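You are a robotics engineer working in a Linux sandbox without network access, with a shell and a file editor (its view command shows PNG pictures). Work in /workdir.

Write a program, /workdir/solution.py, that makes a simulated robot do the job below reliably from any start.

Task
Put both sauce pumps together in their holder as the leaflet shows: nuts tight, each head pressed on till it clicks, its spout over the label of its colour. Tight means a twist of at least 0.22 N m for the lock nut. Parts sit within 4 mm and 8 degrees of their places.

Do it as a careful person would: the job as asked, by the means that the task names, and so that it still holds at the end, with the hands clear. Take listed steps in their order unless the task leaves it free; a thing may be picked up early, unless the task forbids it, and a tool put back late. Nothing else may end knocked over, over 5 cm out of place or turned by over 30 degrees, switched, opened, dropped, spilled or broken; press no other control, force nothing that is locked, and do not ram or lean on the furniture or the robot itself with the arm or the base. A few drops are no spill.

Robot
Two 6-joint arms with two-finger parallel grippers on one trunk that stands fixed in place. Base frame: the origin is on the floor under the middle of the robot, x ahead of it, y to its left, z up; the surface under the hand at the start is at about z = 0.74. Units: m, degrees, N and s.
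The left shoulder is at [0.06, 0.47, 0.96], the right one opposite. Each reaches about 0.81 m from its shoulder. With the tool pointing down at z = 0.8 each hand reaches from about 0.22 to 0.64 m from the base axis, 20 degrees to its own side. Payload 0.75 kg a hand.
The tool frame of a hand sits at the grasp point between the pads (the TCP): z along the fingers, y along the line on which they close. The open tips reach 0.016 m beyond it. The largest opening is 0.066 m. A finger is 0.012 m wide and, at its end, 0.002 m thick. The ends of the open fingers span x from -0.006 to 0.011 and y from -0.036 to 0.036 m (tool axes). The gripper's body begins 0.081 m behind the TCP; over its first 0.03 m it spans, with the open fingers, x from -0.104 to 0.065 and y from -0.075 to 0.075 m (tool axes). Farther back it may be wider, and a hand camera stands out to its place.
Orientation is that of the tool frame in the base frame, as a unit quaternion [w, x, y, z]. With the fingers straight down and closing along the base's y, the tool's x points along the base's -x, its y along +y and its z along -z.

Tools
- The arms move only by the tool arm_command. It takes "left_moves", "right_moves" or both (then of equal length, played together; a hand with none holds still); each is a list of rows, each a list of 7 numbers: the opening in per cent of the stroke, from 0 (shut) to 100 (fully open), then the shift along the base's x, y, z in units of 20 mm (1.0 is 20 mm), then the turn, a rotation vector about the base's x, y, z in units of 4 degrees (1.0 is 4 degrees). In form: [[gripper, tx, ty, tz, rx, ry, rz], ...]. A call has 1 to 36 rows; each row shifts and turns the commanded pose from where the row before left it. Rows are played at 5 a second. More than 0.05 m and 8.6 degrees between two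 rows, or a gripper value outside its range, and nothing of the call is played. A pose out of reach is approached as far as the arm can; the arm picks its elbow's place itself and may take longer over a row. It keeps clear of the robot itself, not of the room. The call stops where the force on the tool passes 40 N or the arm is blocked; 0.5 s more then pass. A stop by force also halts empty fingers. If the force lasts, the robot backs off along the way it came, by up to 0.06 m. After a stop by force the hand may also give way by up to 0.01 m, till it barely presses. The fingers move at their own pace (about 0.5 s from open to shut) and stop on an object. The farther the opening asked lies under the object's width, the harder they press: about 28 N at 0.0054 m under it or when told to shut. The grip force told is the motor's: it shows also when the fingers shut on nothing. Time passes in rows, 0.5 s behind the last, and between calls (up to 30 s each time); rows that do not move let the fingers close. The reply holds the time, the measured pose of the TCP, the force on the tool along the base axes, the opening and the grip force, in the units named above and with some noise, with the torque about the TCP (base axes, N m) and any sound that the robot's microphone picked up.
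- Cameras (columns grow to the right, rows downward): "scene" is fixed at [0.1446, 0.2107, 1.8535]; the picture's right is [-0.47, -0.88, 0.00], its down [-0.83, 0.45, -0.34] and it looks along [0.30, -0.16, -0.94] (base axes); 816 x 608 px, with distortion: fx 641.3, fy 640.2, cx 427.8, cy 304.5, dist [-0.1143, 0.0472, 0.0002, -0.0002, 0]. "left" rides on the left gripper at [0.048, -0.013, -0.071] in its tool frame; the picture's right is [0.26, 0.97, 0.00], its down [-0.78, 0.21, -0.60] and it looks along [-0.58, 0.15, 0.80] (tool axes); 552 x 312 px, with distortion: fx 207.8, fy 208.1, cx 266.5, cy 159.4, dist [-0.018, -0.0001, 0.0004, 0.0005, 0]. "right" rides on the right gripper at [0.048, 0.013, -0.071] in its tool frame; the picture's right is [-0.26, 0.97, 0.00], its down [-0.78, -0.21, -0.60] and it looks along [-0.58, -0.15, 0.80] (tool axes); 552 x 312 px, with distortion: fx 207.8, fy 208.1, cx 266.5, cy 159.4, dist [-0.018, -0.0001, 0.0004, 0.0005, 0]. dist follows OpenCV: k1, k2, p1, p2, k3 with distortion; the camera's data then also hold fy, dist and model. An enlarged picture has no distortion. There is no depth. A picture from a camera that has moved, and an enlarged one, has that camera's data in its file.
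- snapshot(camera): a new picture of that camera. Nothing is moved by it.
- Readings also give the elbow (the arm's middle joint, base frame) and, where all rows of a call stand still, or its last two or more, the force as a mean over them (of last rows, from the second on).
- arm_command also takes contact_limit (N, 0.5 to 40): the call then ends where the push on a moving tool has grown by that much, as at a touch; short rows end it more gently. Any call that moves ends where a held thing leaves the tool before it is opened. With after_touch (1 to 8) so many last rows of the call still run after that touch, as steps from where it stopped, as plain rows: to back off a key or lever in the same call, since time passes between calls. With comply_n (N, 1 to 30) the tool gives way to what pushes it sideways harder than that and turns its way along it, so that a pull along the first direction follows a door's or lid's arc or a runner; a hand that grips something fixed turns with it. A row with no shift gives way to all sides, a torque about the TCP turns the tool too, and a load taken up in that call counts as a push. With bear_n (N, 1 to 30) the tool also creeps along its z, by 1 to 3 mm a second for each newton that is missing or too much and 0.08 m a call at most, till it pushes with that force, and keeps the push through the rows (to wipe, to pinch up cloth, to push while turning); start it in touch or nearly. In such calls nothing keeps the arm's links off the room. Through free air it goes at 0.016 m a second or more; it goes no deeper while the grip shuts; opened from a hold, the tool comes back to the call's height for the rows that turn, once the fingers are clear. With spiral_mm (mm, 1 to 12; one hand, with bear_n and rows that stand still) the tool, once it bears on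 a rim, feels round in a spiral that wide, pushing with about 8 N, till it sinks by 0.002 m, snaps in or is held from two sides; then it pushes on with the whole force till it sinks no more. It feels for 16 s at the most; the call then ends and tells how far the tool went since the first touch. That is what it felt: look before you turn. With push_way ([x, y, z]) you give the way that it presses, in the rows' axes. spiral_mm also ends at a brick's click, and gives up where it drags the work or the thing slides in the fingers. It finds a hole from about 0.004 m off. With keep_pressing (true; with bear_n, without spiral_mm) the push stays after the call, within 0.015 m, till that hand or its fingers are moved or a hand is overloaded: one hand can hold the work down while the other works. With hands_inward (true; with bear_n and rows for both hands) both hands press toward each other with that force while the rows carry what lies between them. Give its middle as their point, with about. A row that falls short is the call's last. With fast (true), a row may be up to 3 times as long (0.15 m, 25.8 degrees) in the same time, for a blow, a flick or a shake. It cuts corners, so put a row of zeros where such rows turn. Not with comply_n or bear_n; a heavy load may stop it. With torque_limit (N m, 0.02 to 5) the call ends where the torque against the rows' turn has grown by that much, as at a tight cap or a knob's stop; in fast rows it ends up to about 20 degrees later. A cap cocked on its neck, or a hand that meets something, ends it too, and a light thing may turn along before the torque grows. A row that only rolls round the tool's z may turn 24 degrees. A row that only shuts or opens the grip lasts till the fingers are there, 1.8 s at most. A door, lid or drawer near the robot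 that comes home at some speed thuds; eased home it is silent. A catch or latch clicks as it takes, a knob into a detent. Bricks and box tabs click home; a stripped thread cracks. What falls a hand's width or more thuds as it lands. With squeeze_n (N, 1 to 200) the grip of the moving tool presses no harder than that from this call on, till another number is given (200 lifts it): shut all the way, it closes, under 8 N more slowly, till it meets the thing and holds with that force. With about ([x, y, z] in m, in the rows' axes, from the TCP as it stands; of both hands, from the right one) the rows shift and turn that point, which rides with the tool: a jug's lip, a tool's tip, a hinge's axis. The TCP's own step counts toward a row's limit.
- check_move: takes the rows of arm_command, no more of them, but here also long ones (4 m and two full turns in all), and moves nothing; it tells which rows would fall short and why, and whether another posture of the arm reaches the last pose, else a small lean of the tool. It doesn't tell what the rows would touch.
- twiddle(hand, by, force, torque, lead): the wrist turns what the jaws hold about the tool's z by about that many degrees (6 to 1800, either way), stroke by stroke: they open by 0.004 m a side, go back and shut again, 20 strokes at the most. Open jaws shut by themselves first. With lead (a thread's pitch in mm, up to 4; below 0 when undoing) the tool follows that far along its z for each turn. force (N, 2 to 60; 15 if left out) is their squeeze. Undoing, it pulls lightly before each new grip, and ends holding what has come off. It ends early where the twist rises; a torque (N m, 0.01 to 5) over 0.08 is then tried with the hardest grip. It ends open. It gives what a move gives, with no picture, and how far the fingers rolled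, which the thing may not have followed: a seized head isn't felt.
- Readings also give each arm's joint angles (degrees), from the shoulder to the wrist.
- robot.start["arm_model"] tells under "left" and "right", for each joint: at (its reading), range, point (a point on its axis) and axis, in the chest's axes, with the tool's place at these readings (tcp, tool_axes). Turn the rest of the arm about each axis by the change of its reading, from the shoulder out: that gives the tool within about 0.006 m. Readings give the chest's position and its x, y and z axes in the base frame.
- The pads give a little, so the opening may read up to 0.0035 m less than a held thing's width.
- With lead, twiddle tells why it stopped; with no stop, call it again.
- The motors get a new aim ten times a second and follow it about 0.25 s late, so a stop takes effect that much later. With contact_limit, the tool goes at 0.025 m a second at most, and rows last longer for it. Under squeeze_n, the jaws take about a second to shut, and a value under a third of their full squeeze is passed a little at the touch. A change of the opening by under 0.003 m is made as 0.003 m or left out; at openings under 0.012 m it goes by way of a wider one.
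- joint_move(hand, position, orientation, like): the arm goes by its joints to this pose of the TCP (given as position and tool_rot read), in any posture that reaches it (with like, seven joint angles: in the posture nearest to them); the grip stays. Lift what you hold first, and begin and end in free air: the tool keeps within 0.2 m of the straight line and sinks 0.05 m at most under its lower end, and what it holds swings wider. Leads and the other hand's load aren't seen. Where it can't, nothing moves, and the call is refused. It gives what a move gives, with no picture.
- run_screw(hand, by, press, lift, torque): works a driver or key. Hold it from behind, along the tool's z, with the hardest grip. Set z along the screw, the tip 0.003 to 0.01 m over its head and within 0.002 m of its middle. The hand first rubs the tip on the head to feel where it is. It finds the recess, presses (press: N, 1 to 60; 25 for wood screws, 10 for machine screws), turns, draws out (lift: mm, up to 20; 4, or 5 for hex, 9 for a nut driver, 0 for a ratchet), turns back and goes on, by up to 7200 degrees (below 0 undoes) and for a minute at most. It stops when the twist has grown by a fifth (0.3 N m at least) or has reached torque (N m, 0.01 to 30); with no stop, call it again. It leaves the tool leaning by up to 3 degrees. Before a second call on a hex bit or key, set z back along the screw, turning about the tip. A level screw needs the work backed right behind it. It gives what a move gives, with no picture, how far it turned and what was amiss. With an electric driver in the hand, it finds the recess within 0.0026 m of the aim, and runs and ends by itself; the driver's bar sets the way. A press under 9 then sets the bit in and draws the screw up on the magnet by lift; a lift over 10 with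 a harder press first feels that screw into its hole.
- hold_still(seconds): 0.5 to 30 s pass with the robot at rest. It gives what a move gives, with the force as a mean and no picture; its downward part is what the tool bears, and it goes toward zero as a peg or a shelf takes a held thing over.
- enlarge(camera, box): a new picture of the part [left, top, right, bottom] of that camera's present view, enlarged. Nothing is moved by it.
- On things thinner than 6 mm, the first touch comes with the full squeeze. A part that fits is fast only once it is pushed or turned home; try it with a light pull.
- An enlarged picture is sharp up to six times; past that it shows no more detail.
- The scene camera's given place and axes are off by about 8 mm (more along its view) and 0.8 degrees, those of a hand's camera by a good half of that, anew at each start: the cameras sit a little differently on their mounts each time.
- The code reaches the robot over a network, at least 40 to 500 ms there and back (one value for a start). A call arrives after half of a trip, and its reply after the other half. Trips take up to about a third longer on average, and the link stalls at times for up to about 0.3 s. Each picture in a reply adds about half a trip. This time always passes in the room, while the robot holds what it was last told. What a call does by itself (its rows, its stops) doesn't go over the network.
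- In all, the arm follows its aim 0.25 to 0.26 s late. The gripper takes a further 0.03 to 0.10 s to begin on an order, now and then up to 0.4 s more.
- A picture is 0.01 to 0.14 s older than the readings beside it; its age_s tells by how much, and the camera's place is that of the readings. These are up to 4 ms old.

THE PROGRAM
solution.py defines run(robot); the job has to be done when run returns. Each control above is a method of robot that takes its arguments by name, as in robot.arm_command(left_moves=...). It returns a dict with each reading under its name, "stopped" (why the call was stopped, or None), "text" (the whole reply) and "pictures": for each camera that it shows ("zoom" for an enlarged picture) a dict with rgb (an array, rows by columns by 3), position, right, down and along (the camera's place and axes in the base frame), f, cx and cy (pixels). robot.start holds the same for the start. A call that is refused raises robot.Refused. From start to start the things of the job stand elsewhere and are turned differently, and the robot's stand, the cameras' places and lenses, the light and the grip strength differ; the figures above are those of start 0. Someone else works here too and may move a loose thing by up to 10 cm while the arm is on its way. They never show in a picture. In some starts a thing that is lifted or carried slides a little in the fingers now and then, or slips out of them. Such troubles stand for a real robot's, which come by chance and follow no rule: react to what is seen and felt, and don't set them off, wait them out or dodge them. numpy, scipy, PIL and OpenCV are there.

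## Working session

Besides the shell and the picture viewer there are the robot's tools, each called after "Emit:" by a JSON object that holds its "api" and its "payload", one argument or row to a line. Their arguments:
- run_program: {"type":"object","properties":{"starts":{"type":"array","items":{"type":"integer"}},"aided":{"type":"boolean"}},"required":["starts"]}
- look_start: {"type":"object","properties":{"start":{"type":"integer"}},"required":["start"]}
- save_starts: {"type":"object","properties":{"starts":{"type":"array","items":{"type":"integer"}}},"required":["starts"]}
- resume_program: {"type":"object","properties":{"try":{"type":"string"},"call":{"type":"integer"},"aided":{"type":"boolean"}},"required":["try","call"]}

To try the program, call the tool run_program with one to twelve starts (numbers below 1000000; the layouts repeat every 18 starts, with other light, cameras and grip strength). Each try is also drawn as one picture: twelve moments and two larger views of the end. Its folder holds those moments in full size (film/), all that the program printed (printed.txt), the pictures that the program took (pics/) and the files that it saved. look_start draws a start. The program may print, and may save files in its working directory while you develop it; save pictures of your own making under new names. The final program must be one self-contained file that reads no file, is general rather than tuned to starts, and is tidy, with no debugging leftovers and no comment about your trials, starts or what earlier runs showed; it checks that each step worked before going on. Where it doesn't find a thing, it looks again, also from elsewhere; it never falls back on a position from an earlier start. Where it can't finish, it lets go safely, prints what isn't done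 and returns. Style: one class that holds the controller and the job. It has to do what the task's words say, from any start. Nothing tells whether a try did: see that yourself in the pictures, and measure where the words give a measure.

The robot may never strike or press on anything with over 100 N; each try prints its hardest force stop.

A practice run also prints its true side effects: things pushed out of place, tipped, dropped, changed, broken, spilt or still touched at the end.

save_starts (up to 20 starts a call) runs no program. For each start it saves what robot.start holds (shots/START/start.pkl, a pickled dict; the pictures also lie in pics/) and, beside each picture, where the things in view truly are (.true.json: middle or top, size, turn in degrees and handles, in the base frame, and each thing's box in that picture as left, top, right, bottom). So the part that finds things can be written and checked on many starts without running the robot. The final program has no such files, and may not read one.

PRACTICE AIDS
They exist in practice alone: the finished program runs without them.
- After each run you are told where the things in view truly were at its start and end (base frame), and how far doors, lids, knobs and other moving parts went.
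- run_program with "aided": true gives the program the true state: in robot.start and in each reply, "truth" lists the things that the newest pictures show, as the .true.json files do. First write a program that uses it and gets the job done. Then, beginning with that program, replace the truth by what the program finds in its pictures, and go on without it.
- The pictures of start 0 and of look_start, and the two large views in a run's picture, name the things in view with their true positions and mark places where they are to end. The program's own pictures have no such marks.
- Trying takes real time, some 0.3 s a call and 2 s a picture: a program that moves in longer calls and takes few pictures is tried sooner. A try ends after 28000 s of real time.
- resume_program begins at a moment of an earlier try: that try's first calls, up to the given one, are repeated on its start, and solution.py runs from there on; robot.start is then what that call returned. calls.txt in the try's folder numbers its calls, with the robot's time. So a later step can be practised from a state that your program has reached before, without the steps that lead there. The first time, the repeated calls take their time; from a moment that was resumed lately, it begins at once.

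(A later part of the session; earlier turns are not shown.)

```bash
cd /workdir && cat src/e2_job.py src/f_run.py
```

```text
    # ------------------------------------------------------------ bringing the holder within reach

    def overreach(self, T, limit):
        """How far the pockets of the holder at T lie beyond that distance from the shoulders."""
        pockets = apply(T, [(pump.x, 0, 0) for pump in self.pumps])
        return max(0, *(norm((pockets - arm.points[1])[:, :2]).max() - limit for arm in self.arms))

    def shove(self, arm, shift):
        """Move the hand, and the holder with it, by shift with just the force that this takes."""
        start, force, n = self.tool(arm), 4., int(norm(shift) / .012) + 1
        for G in (pose(shift * s / n) @ start for s in range(1, n + 1)):
            while force < 30:
                miss = (G - self.tool(arm))[:3, 3] * [1, 1, 0]
                if miss @ unit(shift) < .005:
                    break
                self.bear(arm, self.joints_for(arm, G, arm.q), force * unit(miss), G[:3, 3])
                force += 1.5 * ((G - self.tool(arm))[:3, 3] @ unit(miss) > max(norm(miss) - .004, .005))
                log('   shove', force, (G - self.tool(arm))[:3, 3] * 1000, self.reply[arm.name + '_force'], arm.width)
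        self.bear(arm, arm.q, np.zeros(3), start[:3, 3])
        return (self.tool(arm) - start)[:3, 3] * [1, 1, 0]

    def holder_moved(self, arm, shift):
        self.suppose(self.holder, pose(shift) @ self.holder.T, (.008, .0003, .03 * DEG, 5 * DEG))
        self.look(arm, [self.holder])
        self.check_holder(self.other(arm))

    def draw_holder_near(self, views):
        """Pull the holder by a wall, no farther than it takes for both arms to reach both pockets."""
        holder = self.holder
        steps = np.arange(-.3, .3, .006)
        grid = np.stack(np.meshgrid(steps, steps, [.006]), -1).reshape(-1, 3) + holder.T[:3, 3]
        trays = grid[tinted([self.place_view(view) for view in views], spots('blue', 0, 0, 1), np.eye(4), grid) > .35]
        taken = np.concatenate([trays, *(self.points_of(thing) for thing in self.things if thing is not holder)])
        steps = np.arange(-.12, .121, .008)
        shifts = np.stack(np.meshgrid(steps, steps, [0.]), -1).reshape(-1, 3)
        for _ in range(2):
            if not self.overreach(holder.T, .692):
                return
            ranked = sorted(shifts, key=lambda shift: norm(shift) + 5 * self.overreach(pose(shift) @ holder.T, .675))
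            least = min(.012, clearance(taken, [(holder.shape, holder.T)]))
            shift = next(shift for shift in ranked if self.points_of(holder)[:, 0].min() + shift[0] > .26 or shift[0] > -.001
                         if all(clearance(taken - s * shift, [(holder.shape, holder.T)]) > least - .001 for s in (.5, 1)))
            options = []
            for arm in self.arms:
                for point, along in WALLS:
                    for yaw, tilt in product((along, along + np.pi), np.array([25, 35, 45]) * DEG):
                        hold = aimed(point, yaw, tilt, .004)
                        G, lever_arm = holder.T @ hold, holder.T[:3, :3] @ point
                        cost = self.strain(arm, raised(G, .03)) + self.strain(arm, pose(shift) @ G) + tilt
                        cost += (np.cross(lever_arm, unit(shift))[2] / .015) ** 2 - 20 * lever_arm @ unit(shift)
                        cost += 100 * (self.room(arm, pose(shift) @ G, .05, self.bodies([holder])) < .015)
                        options.append((cost, (arm, hold)))
            arm, hold = best(options)
            log('drag', shift * 1000, arm.name, hold[:3, 3] * 1000, 'least', least, min(o[0] for o in options))
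            self.park(self.other(arm))
            arm.opening = .05
            self.travel(arm, raised(holder.T @ hold, .04))
            self.look(arm, [holder])
            self.glide(arm, raised(holder.T @ hold, .006))
            self.settle_at(arm, lambda: holder.T @ hold, .002)
            self.set_grip(arm, 0, squeeze_n=200)
            made = self.shove(arm, shift) if .01 < arm.width < .03 else np.zeros(3)
            self.set_grip(arm, .05)
            self.rise(arm, .06)
            before = holder.T[:3, 3]
            self.holder_moved(arm, made)
            log('dragged', made * 1000, (holder.T[:3, 3] - before) * 1000, gap(holder.T, holder.home) * S)

    def push_holder_back(self):
        """Push the holder back with both fingertips till it stands near where it stood."""
        holder = self.holder
        for _ in range(3):
            miss = apply(inv(holder.T) @ holder.home, [0, -.014, 0]) + [0, .014, 0]
            if norm(miss) < .038:
                return
            options = []
            for axis, half in ((0, .122), (1, .0615)):
                normal = np.eye(3)[axis] * np.sign(miss[axis])
                for arm, tilt in product(self.arms, np.array([45, 55, 65]) * DEG):
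                    touch = aimed(UP * .07 - half * normal, bearing(normal), tilt) @ pose((.002, 0, -.0183))
                    G, shift = holder.T @ touch, holder.T[:3, :3] @ normal * abs(miss[axis])
                    cost = self.strain(arm, G) + self.strain(arm, pose(shift) @ G) + tilt - 200 * abs(miss[axis])
                    cost += 100 * (self.room(arm, G, .066, self.bodies([holder])) < .012)
                    options.append((cost, (arm, touch, shift)))
            arm, touch, shift = best(options)
            log('push back', shift * 1000, arm.name, min(o[0] for o in options))
            self.park(self.other(arm))
            arm.opening = .066
            self.travel(arm, pose(-.04 * unit(shift)) @ holder.T @ touch)
            self.look(arm, [holder])
            self.glide(arm, holder.T @ touch, pace=.015, trust=0)
            made = self.shove(arm, shift - .012 * unit(shift))
            self.glide(arm, pose(-.04 * unit(shift)) @ self.tool(arm))
            self.holder_moved(arm, made)
            log('pushed', made * 1000, gap(holder.T, holder.home) * S)

    # ------------------------------------------------------------ taking a part

    def arm_for(self, kind):
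        return self.left if kind in ('jar', 'cover') else self.right

    def grasp(self, kind, yaw, tilt):
        """The tool pose, in a round part's frame, that has the part between the middles of the pads."""
        return aimed(UP * WAYS[kind].height, yaw, tilt, WAYS[kind].depth) @ pose(-PAD)

    def holds(self, kind):
        """Tool poses, in the part's frame, at which it may be taken, each with a cost."""
        way, yaws = WAYS[kind], np.arange(0, 360, 10) * DEG
        if kind == 'jar':
            return [(3 * abs(tilt - way.tilts[0]), pose(yaw=yaw) @ aimed((0, side, way.height), 0, tilt, way.depth))
                    for yaw, side, tilt in product(yaws[::9], (-.0443, .0443), way.tilts)]
        return [(3 * abs(tilt - way.tilts[0]), self.grasp(kind, yaw, tilt))
                for yaw, tilt in product(yaws, way.tilts) if 'head' not in kind or abs(wrap(yaw, np.pi)) < SPOUT_ASIDE]

    def placing(self, arm, kind, pump, hold, known):
        """The best turn for setting a part in with that hold, after its cost. Costs are kept in known."""
        way, seat, options = WAYS[kind], self.seat(kind, pump), []
        others = self.bodies([arm.load, self.holder, *pump.parts.values()])
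        for yaw in np.arange(0, 360, 90 if kind in ('jar', 'cover') else 10) * DEG:
            G = seat @ pose(yaw=yaw) @ hold
            key = tuple(np.round(G[:3] * 500).astype(int).flat)
            if key not in known:
                known[key] = max(self.strain(arm, raised(G, .014)), self.strain(arm, raised(G, -way.travel)))
                if known[key] < 120:
                    near = clearance(apply(raised(G, -way.travel), hand_points(way.gape)), others)
                    known[key] += (max(.02 - near, 0) / .006) ** 2
            left_to_turn = abs(wrap(yaw - SPOUT_WAY)) if 'head' in kind else 0
            options.append((known[key] + min(5 * left_to_turn, .6) + .2 * left_to_turn, yaw))
        return min(options)

    def choose_hold(self, arm, parts, pump, attempt=0):
        """The handiest of the parts and the hold for it. Later attempts lean to other holds."""
        options, known, chance = [], {}, np.random.default_rng(attempt)
        for part in parts:
            way, others = WAYS[part.kind], self.bodies([part, *(pump.parts.values() if self.over_seat(part, pump) else ())])
            for cost, hold in self.holds(part.kind):
                G = part.T @ hold
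                cost += max(self.strain(arm, G), self.strain(arm, raised(G, .04))) + min(attempt, 2) * .4 * chance.random()
                if cost < 20:
                    near = min(self.room(arm, raised(G, up), way.gape, others) for up in (0, .03))
                    cost += (max(.015 - near, 0) / .005) ** 2 + self.placing(arm, part.kind, pump, hold, known)[0]
                    options.append((cost, (part, hold)))
        if not options:
            raise RuntimeError(f'the {parts[0].kind} is out of reach')
        log('  hold cost %.1f tilt %.0f' % (min(o[0] for o in options), 180 - lean(best(options)[1]) / DEG))
        return best(options)

    def over_seat(self, part, pump):
        return norm(gap(self.where(part), self.seat(part.kind, pump))[:2]) < .02

    def confirm(self, arm, part, close=False):
        """See that the part still stands where the hand is going."""
        memory = self.remember()
        seen = self.look(arm, [part])[0]
        colour = tinted([self.view], part.shape.spots, part.T)[0]
        log('      colour %.2f' % colour)
        if not (seen and colour > .25 or close and colour > .5):
            self.recall(memory)
            part.lost = True
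            raise RuntimeError(f'the {part.kind} is not where it was')

    def pick(self, arm, part, hold, pump):
        way = WAYS[part.kind]

        def goal(height=0.):
            return raised(part.T @ hold, height)
        arm.opening = way.gape
        self.travel(arm, self.within_reach(arm, goal(.04)))
        self.loosen(part, (.002, 0, 0, 2 * DEG))
        self.confirm(arm, part)
        self.glide(arm, goal(.02), goal(.008))
        self.confirm(arm, part, close=True)
        self.settle_at(arm, goal, way.grasp)
        self.set_grip(arm, 0, squeeze_n=way.squeeze)
        log('  shut', arm.width, self.reply[arm.name + '_finger_force'], gap(self.tool(arm), goal()) * S)
        if not way.widths[0] < arm.width < way.widths[1]:
            raise RuntimeError(f'the fingers missed the {part.kind}')
        arm.load, arm.taken_at = part, self.tool(arm)
        self.suppose(part, part.T, (.0015, .001, 2 * DEG, 2 * DEG), arm)
        self.lift_clear(arm, pump)
        self.look(arm, [part])
        if part.kind == 'ball':
            middle, known = apply(part.T, UP * .008), {}
            frames = [pose(middle, aimed(middle, 0, tilt * DEG)[:3, :3].T) @ pose(UP * -.008) for tilt in (25, 30, 35, 40)]
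            part.T = best((self.placing(arm, 'ball', pump, inv(T), known)[0] - 3 * lean(T), T) for T in frames)
            self.loosen(part, (.001, .001, 0, 0), 0.)

    def lift_clear(self, arm, pump):
        """Lift the held part straight off its stand, or out of the pump."""
        part = arm.load
        depth = gap(self.seat(part.kind, pump), self.where(part))[2]
        self.rise(arm, max(depth + .018, .005) if self.over_seat(part, pump) else .035, pace=.015)

    # ------------------------------------------------------------ setting it in

    def member(self, name, pump):
        return self.holder if name == 'holder' else pump.parts[name]

    def seat(self, kind, pump, height=0.):
        """The upright pose of a part at that height over the place where it meets its guide."""
        way = WAYS[kind]
        T = self.where(self.member(way.guide, pump)) @ pose((pump.x * (kind == 'jar'), 0, 0))
        top = .1 if way.guide == 'plunger' else way.mouth
        return pose(apply(T, UP * (top + min(height, 0))) + UP * (way.mouth - top + max(height, 0)), yaw=bearing(T[:, 0]))

    def look_at_joint(self, arm, part, pump, slack=None):
        """Fit the part together with what it goes on. Tells whether its guide was seen, and whether it was."""
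        guide, kind = self.member(WAYS[part.kind].guide, pump), part.kind
        below = [pump.parts.get('nut', pump.parts['barrel'])] if guide.kind == 'plunger' else []
        below = [thing for thing in below if thing is not part]
        rim = spots('', .06 if kind in ('jar', 'cover') else .024, -.07 if below else -.025)[0][1]
        points = np.r_[self.points_of(part), apply(self.seat(kind, pump), rim)]
        points = points[points[:, 2] >= points[-1, 2] - .001 - .07 * (kind in ('nut', 'collar'))]
        if part.on is arm:
            return self.look(arm, [part, *below, guide], points)[::-1][::len(below) + 1]
        return self.look(arm, [*below, guide, part], points, slack)[-2:]

    def bring(self, arm, part, pump, attempt):
        """Carry the held part over its seat. Gives the tool pose as a function of its height over it."""
        yaw = self.placing(arm, part.kind, pump, inv(part.T), {})[1]

        def goal(height):
            return self.seat(part.kind, pump, height) @ pose(yaw=yaw) @ inv(part.T)
        aside = (0, 0, 30 * DEG, -30 * DEG)[attempt % 4]
        self.watch(self.other(arm), self.seat(part.kind, pump, .01)[:3, 3], facing(goal(0)) + aside)
        self.travel(arm, self.within_reach(arm, goal(.018)))
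        return goal

    def line_up(self, arm, part, pump, goal):
        way, above = WAYS[part.kind], .012 if part.kind == 'spring' else .005
        self.jostle(pump)
        for _ in range(3):
            self.loosen(part, (.0005, .0007, .5 * DEG, .5 * DEG))
            known = goal(0)
            guide_seen, part_seen = np.any([self.look_at_joint(eye, part, pump) for eye in (arm, self.other(arm))], 0)
            if not guide_seen:
                self.rise(arm, .03)
                self.check_holder(self.other(arm))
            if not (guide_seen and part_seen):
                raise RuntimeError(f'the {part.kind} or the {way.guide} under it could not be seen')
            change = gap(goal(0) @ part.T, known @ part.T)
            self.settle_at(arm, lambda: goal(above), way.fit, part.T)
            log('  off', gap(self.tool(arm) @ part.T, goal(above) @ part.T) * S, 'change', change * S)
            if norm(change[:3]) < 2.5 * way.fit:
                break

    def enter(self, arm, part, pump, goal):
        """Lower the part in stages, so that it is never pressed hard on a rim."""
        way, first = WAYS[part.kind], .006 if part.kind == 'spring' else .009
        for depth in sorted({min(depth, way.travel) for depth in (first, .025, way.travel)} - {0}):
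            if depth == first:
                self.approach(arm, goal(-depth), .013, trust=0)
                self.loosen(part, (.0007, .001, 1 * DEG, .5 * DEG))
                self.look_at_joint(self.other(arm), part, pump)
            else:
                self.glide(arm, goal(-depth), pace=.015, trust=0)
            reached = gap(self.seat(part.kind, pump), self.where(part))[2]
< truncated lines 259-261 >
...ght on the {way.guide}')

    def put_in_place(self, part, pump, T):
        """Note that the part, last seen at T, has come to rest in the pump."""
        way = WAYS[part.kind]
        bed = self.member(way.bed, pump)
        yaw = bearing((inv(self.where(bed)) @ T)[:, 0]) if 'head' in part.kind else 0.
        part.home = pose((pump.x * (part.kind == 'jar'), 0, way.rest), yaw=yaw)
        self.suppose(part, self.where(bed) @ part.home, way.play, bed)
        pump.parts[part.kind] = part

    def take_back(self, part, pump, lost):
        """Note that the part is not in its place after all."""
        del pump.parts[part.kind]
        self.suppose(part, self.where(part), (.002, .001, 1 * DEG, 2 * DEG))
        part.home, part.lost = None, lost

    def let_go(self, arm, part, pump):
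        """Open the fingers, draw back and see that the part has come to rest in its place."""
        T, helper = self.where(part), self.other(arm)
        arm.load, self.sounds = None, ''
        self.set_grip(arm, WAYS[part.kind].gape)
        self.suppose(part, T, STILL)
        self.rise(arm, .045)
        if part.kind == 'ball':
            astray = 'thud' not in self.sounds
            part.lost = astray
            astray = astray and self.find_again(part)
        else:
            astray = part.kind == 'spring' and self.look_at_joint(helper, part, pump, STUCK)[1]
        if astray:
            raise RuntimeError(f'the {part.kind} did not drop into the barrel')
        self.put_in_place(part, pump, T)
        if part.kind not in ('ball', 'spring'):
            self.jostle(pump)
            seen = any([self.look_at_joint(eye, part, pump, STUCK)[1] for eye in (helper, arm)])
            if not seen:
                self.watch(helper, T[:3, 3], facing(self.tool(arm)) + 40 * DEG)
                seen = self.look_at_joint(helper, part, pump, STUCK)[1]
            miss = gap(part.T, part.home)
            log('  seated', seen, miss * S)
            askew, high = (12 * DEG, .008) if 'head' in part.kind else (4 * DEG, .0035)
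            if not seen or norm(miss[:2]) > .005 or abs(miss[2]) > high or norm(miss[3:5]) > askew:
                self.take_back(part, pump, not seen)
                raise RuntimeError(f'the {part.kind} did not come to rest in its place')

    def back_off(self, arm, pump):
        if arm.load is not None:
            self.lift_clear(arm, pump)
        else:
            self.set_grip(arm, max(arm.opening, min(arm.width + .02, .066)))
            self.rise(arm, .04)

    def fit_part(self, kind, pump):
        """Take a part of that kind and set it in, trying again after whatever goes wrong."""
        arm, trouble = self.arm_for(kind), None
        for attempt in range(6):
            try:
                if trouble:
                    self.back_off(arm, pump)
                if arm.load is None:
                    parts = [part for part in self.parts[kind] if part.home is None]
                    if not any([not part.lost or self.find_again(part) for part in parts]):
                        break
                    if norm(gap(self.tool(self.other(arm)), self.holder.T)[:2]) < .17:
                        self.park(self.other(arm))
                    parts = [part for part in parts if not part.lost]
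                    parts = [part for part in parts if self.over_seat(part, pump)] or parts
                    self.pick(arm, *self.choose_hold(arm, parts, pump, attempt), pump)
                part = arm.load
                goal = self.bring(arm, part, pump, attempt)
                self.line_up(arm, part, pump, goal)
                self.enter(arm, part, pump, goal)
                self.let_go(arm, part, pump)
                return
            except RuntimeError as error:
                trouble = error
                log('TROUBLE', error)
        raise trouble or RuntimeError(f'the {kind} was not found again')

    # ------------------------------------------------------------ turning nuts and heads

    def grasp_in_place(self, part, yaw, tilt):
        return pose(self.where(part)[:3, 3]) @ self.grasp(part.kind, yaw, tilt)

    def turning_ranges(self, part, pump):
        """For each arm and tilt, the unbroken ranges of yaws through which the hand can turn the part."""
        way, ranges = WAYS[part.kind], []
        others = self.bodies([self.holder, *pump.parts.values()])
        for arm, tilt in product(self.arms, np.array([25, 30, 35, 40]) * DEG):
            def free(yaw):
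                G = self.grasp_in_place(part, yaw, tilt)
                return stretch(arm, G) < REACH - .006 and self.room(arm, G, way.gape, others) > .012
            for usable, yaws in groupby(self.radial(arm, self.where(part)[:3, 3]) + np.arange(-55, 56, 5) * DEG, free):
                if usable:
                    ranges.append((arm, tilt, list(yaws)))
        if not ranges:
            raise RuntimeError(f'the {part.kind} is out of reach')
        return ranges

    def reach_round(self, arm, part, pump, yaw, tilt):
        """Bring the open fingers down round a part that is in place."""
        def goal(height=0.):
            return self.within_reach(arm, raised(self.grasp_in_place(part, yaw, tilt), height))
        if norm(gap(self.tool(self.other(arm)), goal())[:2]) < .3:
            self.park(self.other(arm))
        arm.opening = WAYS[part.kind].gape
        self.travel(arm, goal(.045))
        self.jostle(pump)
        if not self.look(arm, [pump.parts['cover'], part])[1]:
            raise RuntimeError(f'the {part.kind} could not be seen')
        self.glide(arm, goal(.02), goal(.006))
        self.settle_at(arm, goal, .0015)

    def swing(self, arm, part, yaw, tilt, sink=0., pace=8 * DEG, **options):
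        """Turn the hand round the part to that yaw. Gives how far it has turned."""
        first, path = facing(self.tool(arm)), [arm.q]
        angle = wrap(yaw - first)
        for s in eased(3 + int(1.5 * abs(angle) / pace)):
            path.append(self.joints_for(arm, raised(self.grasp_in_place(part, first + s * angle, tilt), -sink), path[-1]))
        self.follow(arm, path[1:], **options)
        return wrap(facing(self.tool(arm)) - first)

    def tighten(self, pump):
        """Screw the nut down stroke by stroke, till the twist has twice running stopped the hand."""
        nut, gape = pump.parts['nut'], WAYS['nut'].gape
        arm, tilt, yaws = best((yaws[0] - yaws[-1] + tilt - .4 * (arm is self.right), (arm, tilt, yaws))
                               for arm, tilt, yaws in self.turning_ranges(nut, pump))
        log('  tighten', arm.name, tilt / DEG, yaws[0] / DEG, yaws[-1] / DEG)
        self.reach_round(arm, nut, pump, yaws[-1], tilt)
        total = stops = 0
        for stroke in range(6 + int(2000 * DEG / max(yaws[-1] - yaws[0], 20 * DEG))):
            jammed = stops >= 2
            first, last = (yaws[0], yaws[-1]) if jammed else (yaws[-1], yaws[0])
            self.swing(arm, nut, first, tilt, trust=.5)
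            self.set_grip(arm, .048 if total < 1300 * DEG else 0)
            width = arm.width
            turned = -self.swing(arm, nut, last, tilt, .002, (3 if stops else 6) * DEG, trust=0, torque_limit=TWIST * (1 + jammed))
            stopped = 'torque' in self.stop and not jammed
            log('   stroke', stroke, '%.0f' % (turned / DEG), stopped, width, self.reply[arm.name + '_wrist_torque'], truth_of(self, nut))
            self.set_grip(arm, gape)
            total, stops = total + turned, stopped * (1 + stops * (turned < 25 * DEG))
            nut.home = pose(UP * max(nut.T[2, 3] - PITCH * turned / (2 * np.pi), NUT_TIGHT))
            nut.T = raised(nut.T, nut.home[2, 3] - nut.T[2, 3])
            if stopped or stroke % 3 == 2:
                self.jostle(pump)
                self.look(arm, [pump.parts['cover'], nut], slack=STUCK)
            if stops >= 2 and nut.T[2, 3] < NUT_TIGHT + .002:
                nut.home = pose(UP * NUT_TIGHT)
                self.rise(arm, .08)
                return
        raise RuntimeError('the nut would not come tight')

    def press_head(self, pump):
        """Press on the head with the shut fingertips, harder and harder, till it clicks."""
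        head, arm, options = pump.parts[pump.colour + ' head'], self.right, []
        others = self.bodies([self.holder, *pump.parts.values()])

        def touch(yaw, tilt, height):
            return aimed(apply(self.where(head), UP * .0278) + UP * height, yaw, tilt) @ pose(-FINGERTIP)
        for yaw, tilt in product(np.arange(-20, 21, 10) * DEG, np.arange(15, 51, 5) * DEG):
            yaw += self.radial(arm, self.where(head)[:3, 3])
            cost = self.strain(arm, touch(yaw, tilt, .015)) + 2 * tilt + 100 * (self.room(arm, touch(yaw, tilt, 0), 0, others) < .012)
            options.append((cost, (yaw, tilt)))
        yaw, tilt = best(options)
        self.travel(arm, touch(yaw, tilt, .015))
        self.jostle(pump)
        self.look(arm, [head])
        self.set_grip(arm, 0, squeeze_n=200)
        self.settle_at(arm, lambda: touch(yaw, tilt, .004), .001)
        self.approach(arm, touch(yaw, tilt, -.003), .007, trust=0)
        q, point = arm.q, apply(self.tool(arm), FINGERTIP)
        for force in (6, 12, 17, 21, 25, 29, 33):
            if self.clicked() or self.stop:
                break
            self.bear(arm, q, -force * UP, point)
            log('   press', force, self.reply[arm.name + '_force'], self.reply[arm.name + '_wrist_torque'], (apply(self.tool(arm), FINGERTIP) - point) * 1000, truth_of(self, head))
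        self.bear(arm, q, np.zeros(3), point)
        self.rise(arm, .02, trust=0)
        self.set_grip(arm, WAYS[head.kind].gape)
        if not self.clicked():
            raise RuntimeError(f'the {head.kind} did not click')
        head.home = pose(UP * .086, yaw=bearing(head.T[:, 0]))

    def clicked(self):
        return 'snap' in self.sounds or 'click' in self.sounds

    def aim_spout(self, pump, arm):
        """Have the arm look at the head, and turn it till its spout is over the label."""
        head = pump.parts[pump.colour + ' head']
        for _ in range(7):
            self.jostle(pump)
            self.loosen(head, (0, 0, 0, 3 * DEG))
            if not self.look(arm, [pump.parts['nut'], head], slack=(.002, .002, 2 * DEG, 20 * DEG))[1]:
                raise RuntimeError(f'the {head.kind} could not be seen')
            spout = bearing(self.where(head)[:, 0])
            error = wrap(bearing(self.holder.T[:, 0]) + SPOUT_WAY - spout)
            log('  spout error %.1f' % (error / DEG), truth_of(self, head))
            if abs(error) < 3 * DEG:
                return
            options = []
            for hand, tilt, yaws in self.turning_ranges(head, pump):
                for first, angle in product(yaws, (error, error - np.sign(error) * 2 * np.pi)):
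                    last, askew = np.clip(first + angle, yaws[0], yaws[-1]), abs(wrap(first - spout, np.pi))
                    if askew < SPOUT_ASIDE and abs(last - first) > DEG:
                        rest = abs(first + angle - last)
                        cost = min(20 * rest, 1) + rest + .3 * (askew + tilt + (hand is not arm))
                        options.append((cost, (hand, tilt, first, last)))
            if not options:
                break
            arm, tilt, first, last = best(options)
            log('  turn head', arm.name, tilt / DEG, first / DEG, last / DEG)
            self.reach_round(arm, head, pump, first, tilt)
            self.set_grip(arm, 0, squeeze_n=15)
            turned = self.swing(arm, head, facing(self.tool(arm)) + last - first, tilt, pace=6 * DEG, trust=0, torque_limit=.3)
            self.set_grip(arm, WAYS[head.kind].gape)
            head.T = head.T @ pose(yaw=turned)
            self.rise(arm, .04)
        raise RuntimeError(f'the spout of the {head.kind} could not be turned over its label')

    # ------------------------------------------------------------ the job

    def repeat(self, step, pump):
        """Do a step on a pump, trying again after a look at the holder if it goes wrong."""
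        for tries_left in (2, 1, 0):
            try:
                return step(pump)
            except RuntimeError as error:
                log('TROUBLE', error)
                if not tries_left:
                    raise
                for arm in self.arms:
                    self.back_off(arm, pump)
                self.check_holder(self.arms[tries_left % 2])

    def check_spout(self, pump):
        point = self.where(pump.parts[pump.colour + ' head'])[:3, 3]
        arm = best((norm(point - arm.points[1]), arm) for arm in self.arms)
        self.park(self.other(arm))
        self.watch(arm, point, bearing(self.holder.T[:, 0]))
        self.look(arm, [self.holder])
        self.aim_spout(pump, arm)

    def assemble(self):
        self.draw_holder_near(self.find_all())
        mark(self, 'found')
        for step in STEPS:
            shoulder = self.arm_for(step).points[1]
            for pump in sorted(self.pumps, key=lambda pump: -norm(apply(self.holder.T, (pump.x, 0, 0)) - shoulder)):
                self.fit_part(pump.colour + ' head' if step == 'head' else step, pump)
                if step == 'nut':
                    self.repeat(self.tighten, pump)
                if step == 'head':
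                    self.repeat(self.press_head, pump)
                    self.repeat(self.check_spout, pump)
                self.done.append((step, pump.colour))
                mark(self, step + '_' + pump.colour)
        self.push_holder_back()
        for pump in self.pumps:
            self.repeat(self.check_spout, pump)

    def clear_hands(self):
        """Put down what is held where it was taken, and move both hands away."""
        for arm in self.arms:
            try:
                part = arm.load
                if part is not None:
                    self.rise(arm, .06)
                    self.travel(arm, raised(arm.taken_at, .04))
                    self.approach(arm, arm.taken_at, .03, trust=0)
                    arm.load = None
                    self.suppose(part, self.where(part), NUDGE)
                self.set_grip(arm, max(arm.opening, min(arm.width + .02, .066)))
                self.rise(arm, .04)
                self.park(arm)
            except (RuntimeError, self.robot.Refused) as error:
                print(f'The {arm.name} hand could not be cleared: {error}.')

    def work(self):
        try:
            self.assemble()
            print('Both pumps are put together.')
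        except (RuntimeError, self.robot.Refused) as error:
            left = [f'{step} of the {colour} pump' for step in STEPS for colour in ('red', 'yellow')
                    if (step, colour) not in self.done]
            print(f'Stopped because {error}. Not done: {", ".join(left) or "the last check of the spouts"}.')
        finally:
            self.clear_hands()


def run(robot):
    PumpFitter(robot).work()
```

```bash
cd /workdir && sed -n 245,265p src/e2_job.py; cat src/dev.py src/x.py; cat t11.py; cat m.sh; cat mock.py
```

```text
            if norm(change[:3]) < 2.5 * way.fit:
                break

    def enter(self, arm, part, pump, goal):
        """Lower the part in stages, so that it is never pressed hard on a rim."""
        way, first = WAYS[part.kind], .006 if part.kind == 'spring' else .009
        for depth in sorted({min(depth, way.travel) for depth in (first, .025, way.travel)} - {0}):
            if depth == first:
                self.approach(arm, goal(-depth), .013, trust=0)
                self.loosen(part, (.0007, .001, 1 * DEG, .5 * DEG))
                self.look_at_joint(self.other(arm), part, pump)
            else:
                self.glide(arm, goal(-depth), pace=.015, trust=0)
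            reached = gap(self.seat(part.kind, pump), self.where(part))[2]
            log('  enter %.0f' % (1000 * depth), gap(self.where(part), self.seat(part.kind, pump)) * S, self.reply[arm.name + '_force'])
            if reached < max(depth - .009, .002):
                raise RuntimeError(f'the {part.kind} caught on the {way.guide}')

    def put_in_place(self, part, pump, T):
        """Note that the part, last seen at T, has come to rest in the pump."""
        way = WAYS[part.kind]


import pickle, resource, os, time, sys, traceback
np.set_printoptions(precision=2, suppress=True, linewidth=200)
class Counter:
    def __init__(s, robot):
        s._r = robot; s.n = 0; s.start = robot.start; s.Refused = robot.Refused; s.truth = robot.start.get('truth')
    def __getattr__(s, k):
        f = getattr(s._r, k)
        def g(**kw):
            s.n += 1
            r = f(**kw)
            if r.get('truth') is not None: s.truth = r['truth']
            return r
        return g
def slim(view):
    return Record(**{k: v for k, v in vars(view).items() if k not in ('image', 'maps')})
def fat(view):
    view.image = view.rgb.astype(np.float32); view.maps = {}; return view
LOG = None
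def log(*a):
    global LOG
    if LOG is None: LOG = open('log.txt', 'a')
    print(*a, file=LOG, flush=True)
def dump(job, name, **extra):
    d = {k: v for k, v in vars(job).items() if k not in ('robot', 'view')}
    d['reply'] = {k: v for k, v in job.reply.items() if k != 'pictures'}
    shapes = [t.shape for t in job.things]
    for t in job.things: t.shape = None
    pickle.dump((d, extra), open(name, 'wb'))
    for t, x in zip(job.things, shapes): t.shape = x
def load(name, robot=None):
    d, extra = pickle.load(open(name, 'rb'))
    job = PumpFitter.__new__(PumpFitter); vars(job).update(d); job.robot = robot
    for t in job.things: t.shape = MODELS.get(t.kind)
    return job, extra
def drawn(job, view, things=None, scale=2, flip=True):
    job.place_view(view)
    im = cv2.resize(view.rgb, None, fx=scale, fy=scale, interpolation=cv2.INTER_CUBIC)
    for t in ([t for t in job.things if not t.lost] if things is None else things):
        P, D = edges(t.shape, job.where(t), view.T[:3, 3], job.bodies([t]))
        if not len(P): continue
        uv = project(view, P); n = across(view, P, D); ok = shows(view, uv)
        for p, m in zip((uv[ok] + .5) * scale - .5, n[ok]):
            d = np.array([-m[1], m[0]]) * 1.2
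            cv2.line(im, tuple(np.round((p - d) * 16).astype(int)), tuple(np.round((p + d) * 16).astype(int)), (255, 0, 255), 1, cv2.LINE_AA, 4)
    return im[::-1, ::-1].copy() if flip else im
S = np.array([1e3, 1e3, 1e3, 57.3, 57.3, 57.3])
def save(job, view):
    os.makedirs('o', exist_ok=True)
    cv2.imwrite('o/%03d.jpg' % job.robot.n, drawn(job, view, scale=1.5)[:, :, ::-1], [1, 92])
    v = slim(view); v.blind = np.packbits(v.blind)
    dump(job, 'o/%03d.pkl' % job.robot.n, view=v)
def shot(name):
    job, e = load(name); v = e['view']; v.blind = np.unpackbits(v.blind)[:v.size.prod()].reshape(v.size[::-1])
    return job, job.place_view(fat(v))
def begin(robot, ckpt):
    if ckpt is None:
        return PumpFitter(Counter(robot))
    job, e = load('/workdir/runs/' + ckpt, Counter(robot)); job.robot.n = e['n']
    return job
def mark(job, name):
    dump(job, name + '.pkl', n=job.robot.n); log('== mark', name, 'call', job.robot.n, 't %.0f' % job.reply['t'], time.strftime('%H:%M:%S'), 'cpu %.0f' % time.process_time(), 'rss', resource.getrusage(0).ru_maxrss // 1024)
def truth(job, *names):
    for t in job.robot.truth or []:
        if not names or any(n in t['name'] for n in names): log('   truth', t['name'], t['centre'], t['yaw'], t['tilt'], t['foot_top_z'])
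NAMES={'jar':'square sauce jar','cover':'jar cover','barrel':'pump barrel','plunger':'pump plunger','spring':'return spring','ball':'valve ball','collar':'portion collar','nut':'lock nut','red head':'red pump head','yellow head':'yellow pump head','holder':'sauce pump holder'}
MIDDLE={'jar':(0,0,.055),'cover':(0,0,.0155),'barrel':(0,0,.063),'plunger':(0,0,.05),'spring':(0,0,.03),'ball':(0,0,.008),'collar':(0,0,.007),'nut':(0,0,.0125),'red head':(.0345,0,.014),'yellow head':(.0345,0,.014),'holder':(0,-.027,.0475)}
def truth_of(job, thing, truth=None):
    tr = [x for x in (truth or getattr(job.robot, 'truth', None) or []) if x['name'] == NAMES.get(thing.kind)]
    if not tr: return ''
    T = job.where(thing); P = apply(T, MIDDLE[thing.kind])
    x = min(tr, key=lambda x: norm(np.array(x['centre']) - P))
    return 'T[%.0f %.0f %.0f y%.0f t%d z%.3f]' % (*((np.array(x['centre']) - P) * 1e3), wrap(x['yaw'] - bearing(T[:, 0]) / DEG, thing.shape.period / DEG) if thing.shape.period else x['yaw'], x['tilt'], x['foot_top_z'][0])
def log_look(job, arm, thing, before):
    f = job.last_fit
    log('   look', job.robot.n, arm.name[0], thing.kind, '%.2f n%d s%.1f' % (f.support, f.count, f.surprise) if f else 'none', np.round(gap(job.where(thing), before) * S, 1) if f and f.support >= SEEN else '', truth_of(job, thing))
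def log_reply(job, reply):
    job.reply = reply
    heard = [l for l in reply.get('text', '').splitlines() if l.startswith('heard')]
    if reply.get('stopped') or heard: log('STOP' if reply.get('stopped') else 'HEARD', getattr(job.robot, 'n', 0), reply.get('stopped'), heard, reply['left_grip_width'], reply['right_grip_width'])
    first = reply.get('text', '').split('\n')[0]
    if not reply.get('stopped') and first and not first.startswith('t:'): log('   text', getattr(job.robot, 'n', 0), first[:200])
def run(robot):
    job = begin(robot, None)
    try:
        job.work()
    except Exception:
        log(traceback.format_exc())
    mark(job, 'end')
from core import *
import re,glob
def coils(turns,n=12):
    t=(np.arange(turns*n)+.5)/n
    def at(t): return .01115*heading(2*np.pi*t)+UP*np.clip(.0075*t-.00375,.0009,.0591)[:,None]
    return wire(at(t),at(t+.01)-at(t),.00085)
FOOT=model(coils(int(sys.argv[1])),2*np.pi,rough=.0002); FULL=model(coils(9),2*np.pi,rough=.0002)
ims=[]
for d in sorted(glob.glob('runs/027_start*')):
    if d[-3:] not in sys.argv[2:]: continue
    last=None
    for l in open(d+'/log.txt'):
        m=re.match(r'\s+look (\d+) (.) spring .* y(-?\d+) t(\d+) z(0.\d+)',l)
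        if not m: continue
        job,v=shot(d+'/o/%03d.pkl'%int(m[1])); R=job.right
        if R.load is None:
            sp=min([t for t in job.things if t.kind=='spring'],key=lambda t:norm(job.where(t)[:3,3]-job.tool(job.right)[:3,3]))
            tray=pose(job.where(sp)[:3,3],yaw=int(m[3])*DEG); last=None; continue
        sp=R.load; old=job.where(sp); sp.shape=FOOT
        if last is None: sp.T=inv(R.taken_at)@tray; job.loosen(sp,(.002,.001,3*DEG,4*DEG),0.)
        else: sp.T=last; job.loosen(sp,(.0012,.001,2*DEG,3*DEG),0.)
        b=job.where(sp); s=job.sight(v,sp,sp,(.004,.003,6*DEG,5*DEG)); f=job.last_fit; last=sp.T
        txt='%s %s %s %.2f'%(d[-3:],m[1],m[2],s)
        print(txt,f and ('n%d s%.1f'%(f.count,f.surprise)),np.round(gap(job.where(sp),b)*S,1),'vs old',np.round(gap(job.where(sp),old)[:3]*1e3,1),'tilt %.0f'%(lean(job.where(sp))/DEG),'true',m[4])
        T=job.where(sp); c=project(job.place_view(v),apply(T,UP*.018)); h=v.f*.032/norm(v.T[:3,3]-T[:3,3]); k=140/h
        M=np.array([[-k,0,100+k*c[0]],[0,-k,140+k*c[1]]]); im=cv2.warpAffine(v.rgb,M,(200,280),flags=cv2.INTER_CUBIC)
        for p in project(v,apply(T,FOOT.wires[:,:3]))@M[:,:2].T+M[:,2]: cv2.circle(im,tuple(np.round(p).astype(int)),1,(255,0,0),-1)
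        cv2.putText(im,txt,(2,12),0,.45,(255,255,0)); ims.append(im)
c=9; ims+=[ims[0]*0]*(-len(ims)%c)
cv2.imwrite('v/a.png',np.vstack([np.hstack(ims[i:i+c]) for i in range(0,len(ims),c)])[:,:,::-1])
#!/bin/bash
# m.sh run cols scale n n n...
r=$(ls -d /workdir/runs/$1* | head -1); c=$2; s=$3; shift 3
f=""; for n in "$@"; do f="$f $r/o/$(printf %03d $n).jpg"; done
python3 /workdir/mont.py /workdir/v/a.png $c $s $f
# kinematic stand-in for the robot: checks the planning code for slips of the pen, reach and joint ranges
import core, json, glob
from core import *
core.save=lambda *a: None
core.mark=lambda job,name: V and print('==',name,'%.0f'%job.robot.t,'cpu %.0f'%time.process_time())
V='-v' in sys.argv
core.log=(lambda *a: print(*a)) if V else (lambda *a: print('  ',*a) if any(k in str(a[0]) for k in('TROUBLE','drag','push back','tighten','turn head')) else None)
core.log_look=lambda *a: None
core.log_reply=lambda job,r: setattr(job,"reply",r)
LO=np.array([-175,-104,2,-175,-105,-175])*DEG; HI=np.array([175,70,178,175,126,175])*DEG
class Mock:
    Refused=ZeroDivisionError
    def __init__(s,start): s.start=start; s.t=0; s.n=0; s.turned=0; s.far=0; s.near=9; s.bad=set(); s.hands=9
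    def bind(s,job):
        s.job=job; s.q={a.name:a.q.copy() for a in job.arms}; s.cmd={a.name:chain(a,a.q)[0] for a in job.arms}; s.w={a.name:.066 for a in job.arms}
    def reply(s,**k):
        r={'t':s.t,'stopped':None,'text':'t: 0'}
        for a in s.job.arms:
            T=chain(a,s.q[a.name])[0]; x,y,z,w=Rotation.from_matrix(T[:3,:3]).as_quat(); j=np.zeros(7); j[JOINTS]=s.q[a.name]/DEG
            r.update({a.name+'_position':T[:3,3],a.name+'_tool_rot':[w,x,y,z],a.name+'_joint angles':j,a.name+'_grip_width':s.w[a.name],a.name+'_force':0,a.name+'_finger_force':0,a.name+'_wrist_torque':0})
        r.update(k); return r
    def arm_command(s,left_moves=None,right_moves=None,torque_limit=None,**k):
        a=s.job.left if left_moves else s.job.right; rows=np.array(left_moves or right_moves); s.n+=1; s.t+=.2*len(rows)+.8
        assert len(rows)<=36 and norm(rows[:,1:4]).max()<=2.5 and norm(rows[:,4:]).max()<=2.15
        fn=[f.name for f in traceback.extract_stack()]; y0=facing(s.cmd[a.name]); out={}
        for r in rows:
            s.cmd[a.name]=about(s.cmd[a.name][:3,3],np.r_[r[1:4]*.02,r[4:]*4*DEG])@s.cmd[a.name]
            q=solve(a,s.cmd[a.name],s.q[a.name])
            if 'bear' in fn: continue
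            s.q[a.name]=q; T=chain(a,q)[0]; s.far=max(s.far,stretch(a,T))
            if (q<LO).any() or (q>HI).any() or norm(gap(T,s.cmd[a.name]))>1e-3: s.bad.add((fn[-5],fn[-4],a.name,tuple(np.where((q<LO)|(q>HI))[0])))
            if abs(q[4])<s.near: s.near=abs(q[4]); s.nearat=(a.name,fn[-6:-3],np.round(T[:3,3],2))
            s.roll=max(getattr(s,'roll',0),abs(q[3])); s.spin=max(getattr(s,'spin',0),abs(q[5]))
        if 'shove' in fn:
            f=sys._getframe(2); s.q[a.name]=f.f_locals['q']
        b=s.job.other(a); d=min(norm(apply(s.job.tool(a),[0,0,-u])-apply(s.job.tool(b),[0,0,-v])) for u in(0,.1,.2) for v in(0,.1,.2))
        if d<s.hands: s.hands=d; s.handsat=fn[-6:-3]
        g=rows[-1,0]*.00066; P=s.job.tool(a)[:3,3]
        if 'press_head' in fn: s.w[a.name]=g; out['text']='heard: snap' if 'bear' in fn else ''
        elif 'draw_holder_near' in fn: s.w[a.name]=max(g,.014)
        elif a.load is None or g>s.w[a.name]:
            near=[(norm(apply(s.job.where(t),UP*WAYS[t.kind].height)-P),np.mean(WAYS[t.kind].widths)) for t in s.job.things if t.kind in WAYS]+[(9,0)]
            s.w[a.name]=max(g,min(near)[1] if min(near)[0]<.06 else 0)
            if 'let_go' in fn: out['text']='heard: thud'; s.turned=0
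        if torque_limit and 'tighten' in fn:
            s.turned+=wrap(y0-facing(s.cmd[a.name]))
            if s.turned>1080*DEG:
                out['stopped']='torque'
                if s.turned>1200*DEG: s.q[a.name]=s.job.left.q if a is s.job.left else s.job.right.q
                s.turned=1300*DEG; s.cmd[a.name]=chain(a,s.q[a.name])[0]
        return s.reply(**out)
for n in [int(x) for x in sys.argv[1:] if x[0]!='-']:
    start=pickle.load(open('shots/%d/start.pkl'%n,'rb')); rob=Mock(start); job=PumpFitter(rob); rob.bind(job); t0=time.process_time()
    TR={}
    for f in glob.glob('shots/%d/pics/*.true.json'%n):
        d=json.load(open(f)); d=d if isinstance(d,list) else d.get('things',d)
        for t in d: TR.setdefault(t['name'],{})[tuple(t['centre'])]=t
    b=np.array(max(TR['pump barrel'],key=lambda c:c[1]))[:2]-(.535,-.191)
    FIX={'nut':[(.45,-.313),(.45,-.393)],'ball':[(.39,-.191),(.39,-.256)],'collar':[(.315,-.191),(.315,-.256)],'spring':[(.46,-.191),(.46,-.256)],'barrel':[(.535,-.191),(.535,-.256)],'red head':[(.372,-.322)],'yellow head':[(.33,-.45)]}
    def find_all():
        for a in job.arms: job.park(a)
        job.survey(job.arms)
        job.holder=job.new_thing('holder'); h=list(TR[NAMES['holder']].values())[0]
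        job.suppose(job.holder,pose([*h['centre'][:2],.74],yaw=h['yaw']*DEG)@pose((0,.027,0)),NUDGE); job.holder.home=job.holder.T; job.parts={}
        for k in SEARCH_ORDER:
            job.parts[k]=[]
            L=[(np.array(c)+b,180 if k=='red head' else n*47) for c in FIX[k]] if k in FIX else [(t['centre'][:2],t['yaw']) for t in TR[NAMES[k]].values()]
            for c,y in L:
                t=job.new_thing(k); job.suppose(t,pose([*c,.745],yaw=y*DEG),NUDGE); job.parts[k].append(t)
        job.pumps=[Record(x=x,colour=c,parts={}) for x,c in((-.06,'red'),(.06,'yellow'))]
        return []
    def tinted(views,sp,T,shifts=np.zeros((1,3))):
        if sp and sp[0][0]=='blue': return ((shifts[:,1]<-.156+b[1])&(shifts[:,0]>.27+b[0])).astype(float)
        return np.ones(len(shifts))
    core.tinted=tinted; job.find_all=find_all; job.photograph=lambda *a: setattr(rob,'t',rob.t+1.2)
    job.sight=lambda view,thing,*a: 0. if thing.kind=='spring' and thing.on is None and job.over_seat(thing,job.pumps[0])+job.over_seat(thing,job.pumps[1]) else .9
    print('layout',n); job.work()
    print('   t %.0f calls %d cpu %.0f stretch %.3f minpitch %.0f hands %.3f'%(rob.t,rob.n,time.process_time()-t0,rob.far,rob.near/DEG,rob.hands),rob.nearat,'roll %.0f spin %.0f'%(rob.roll/DEG,rob.spin/DEG),rob.bad or '')
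```

```bash
cd /workdir; ls runs | tail -20; df -h /workdir | tail -1; free -g; nproc
```

```text
020_start0
021_start1
021_start11
021_start14
021_start3
021_start4
021_start8
022_start0
023_start0
024_start0
025_start0
026_start0
027_start180
027_start181
027_start183
027_start185
027_start188
027_start193
027_start194
027_start197
/dev/vda        252G  4.9G   77G   6% /
               total        used        free      shared  buff/cache   available
Mem:               3           0           3           0           0           3
Swap:              0           0           0
2
```

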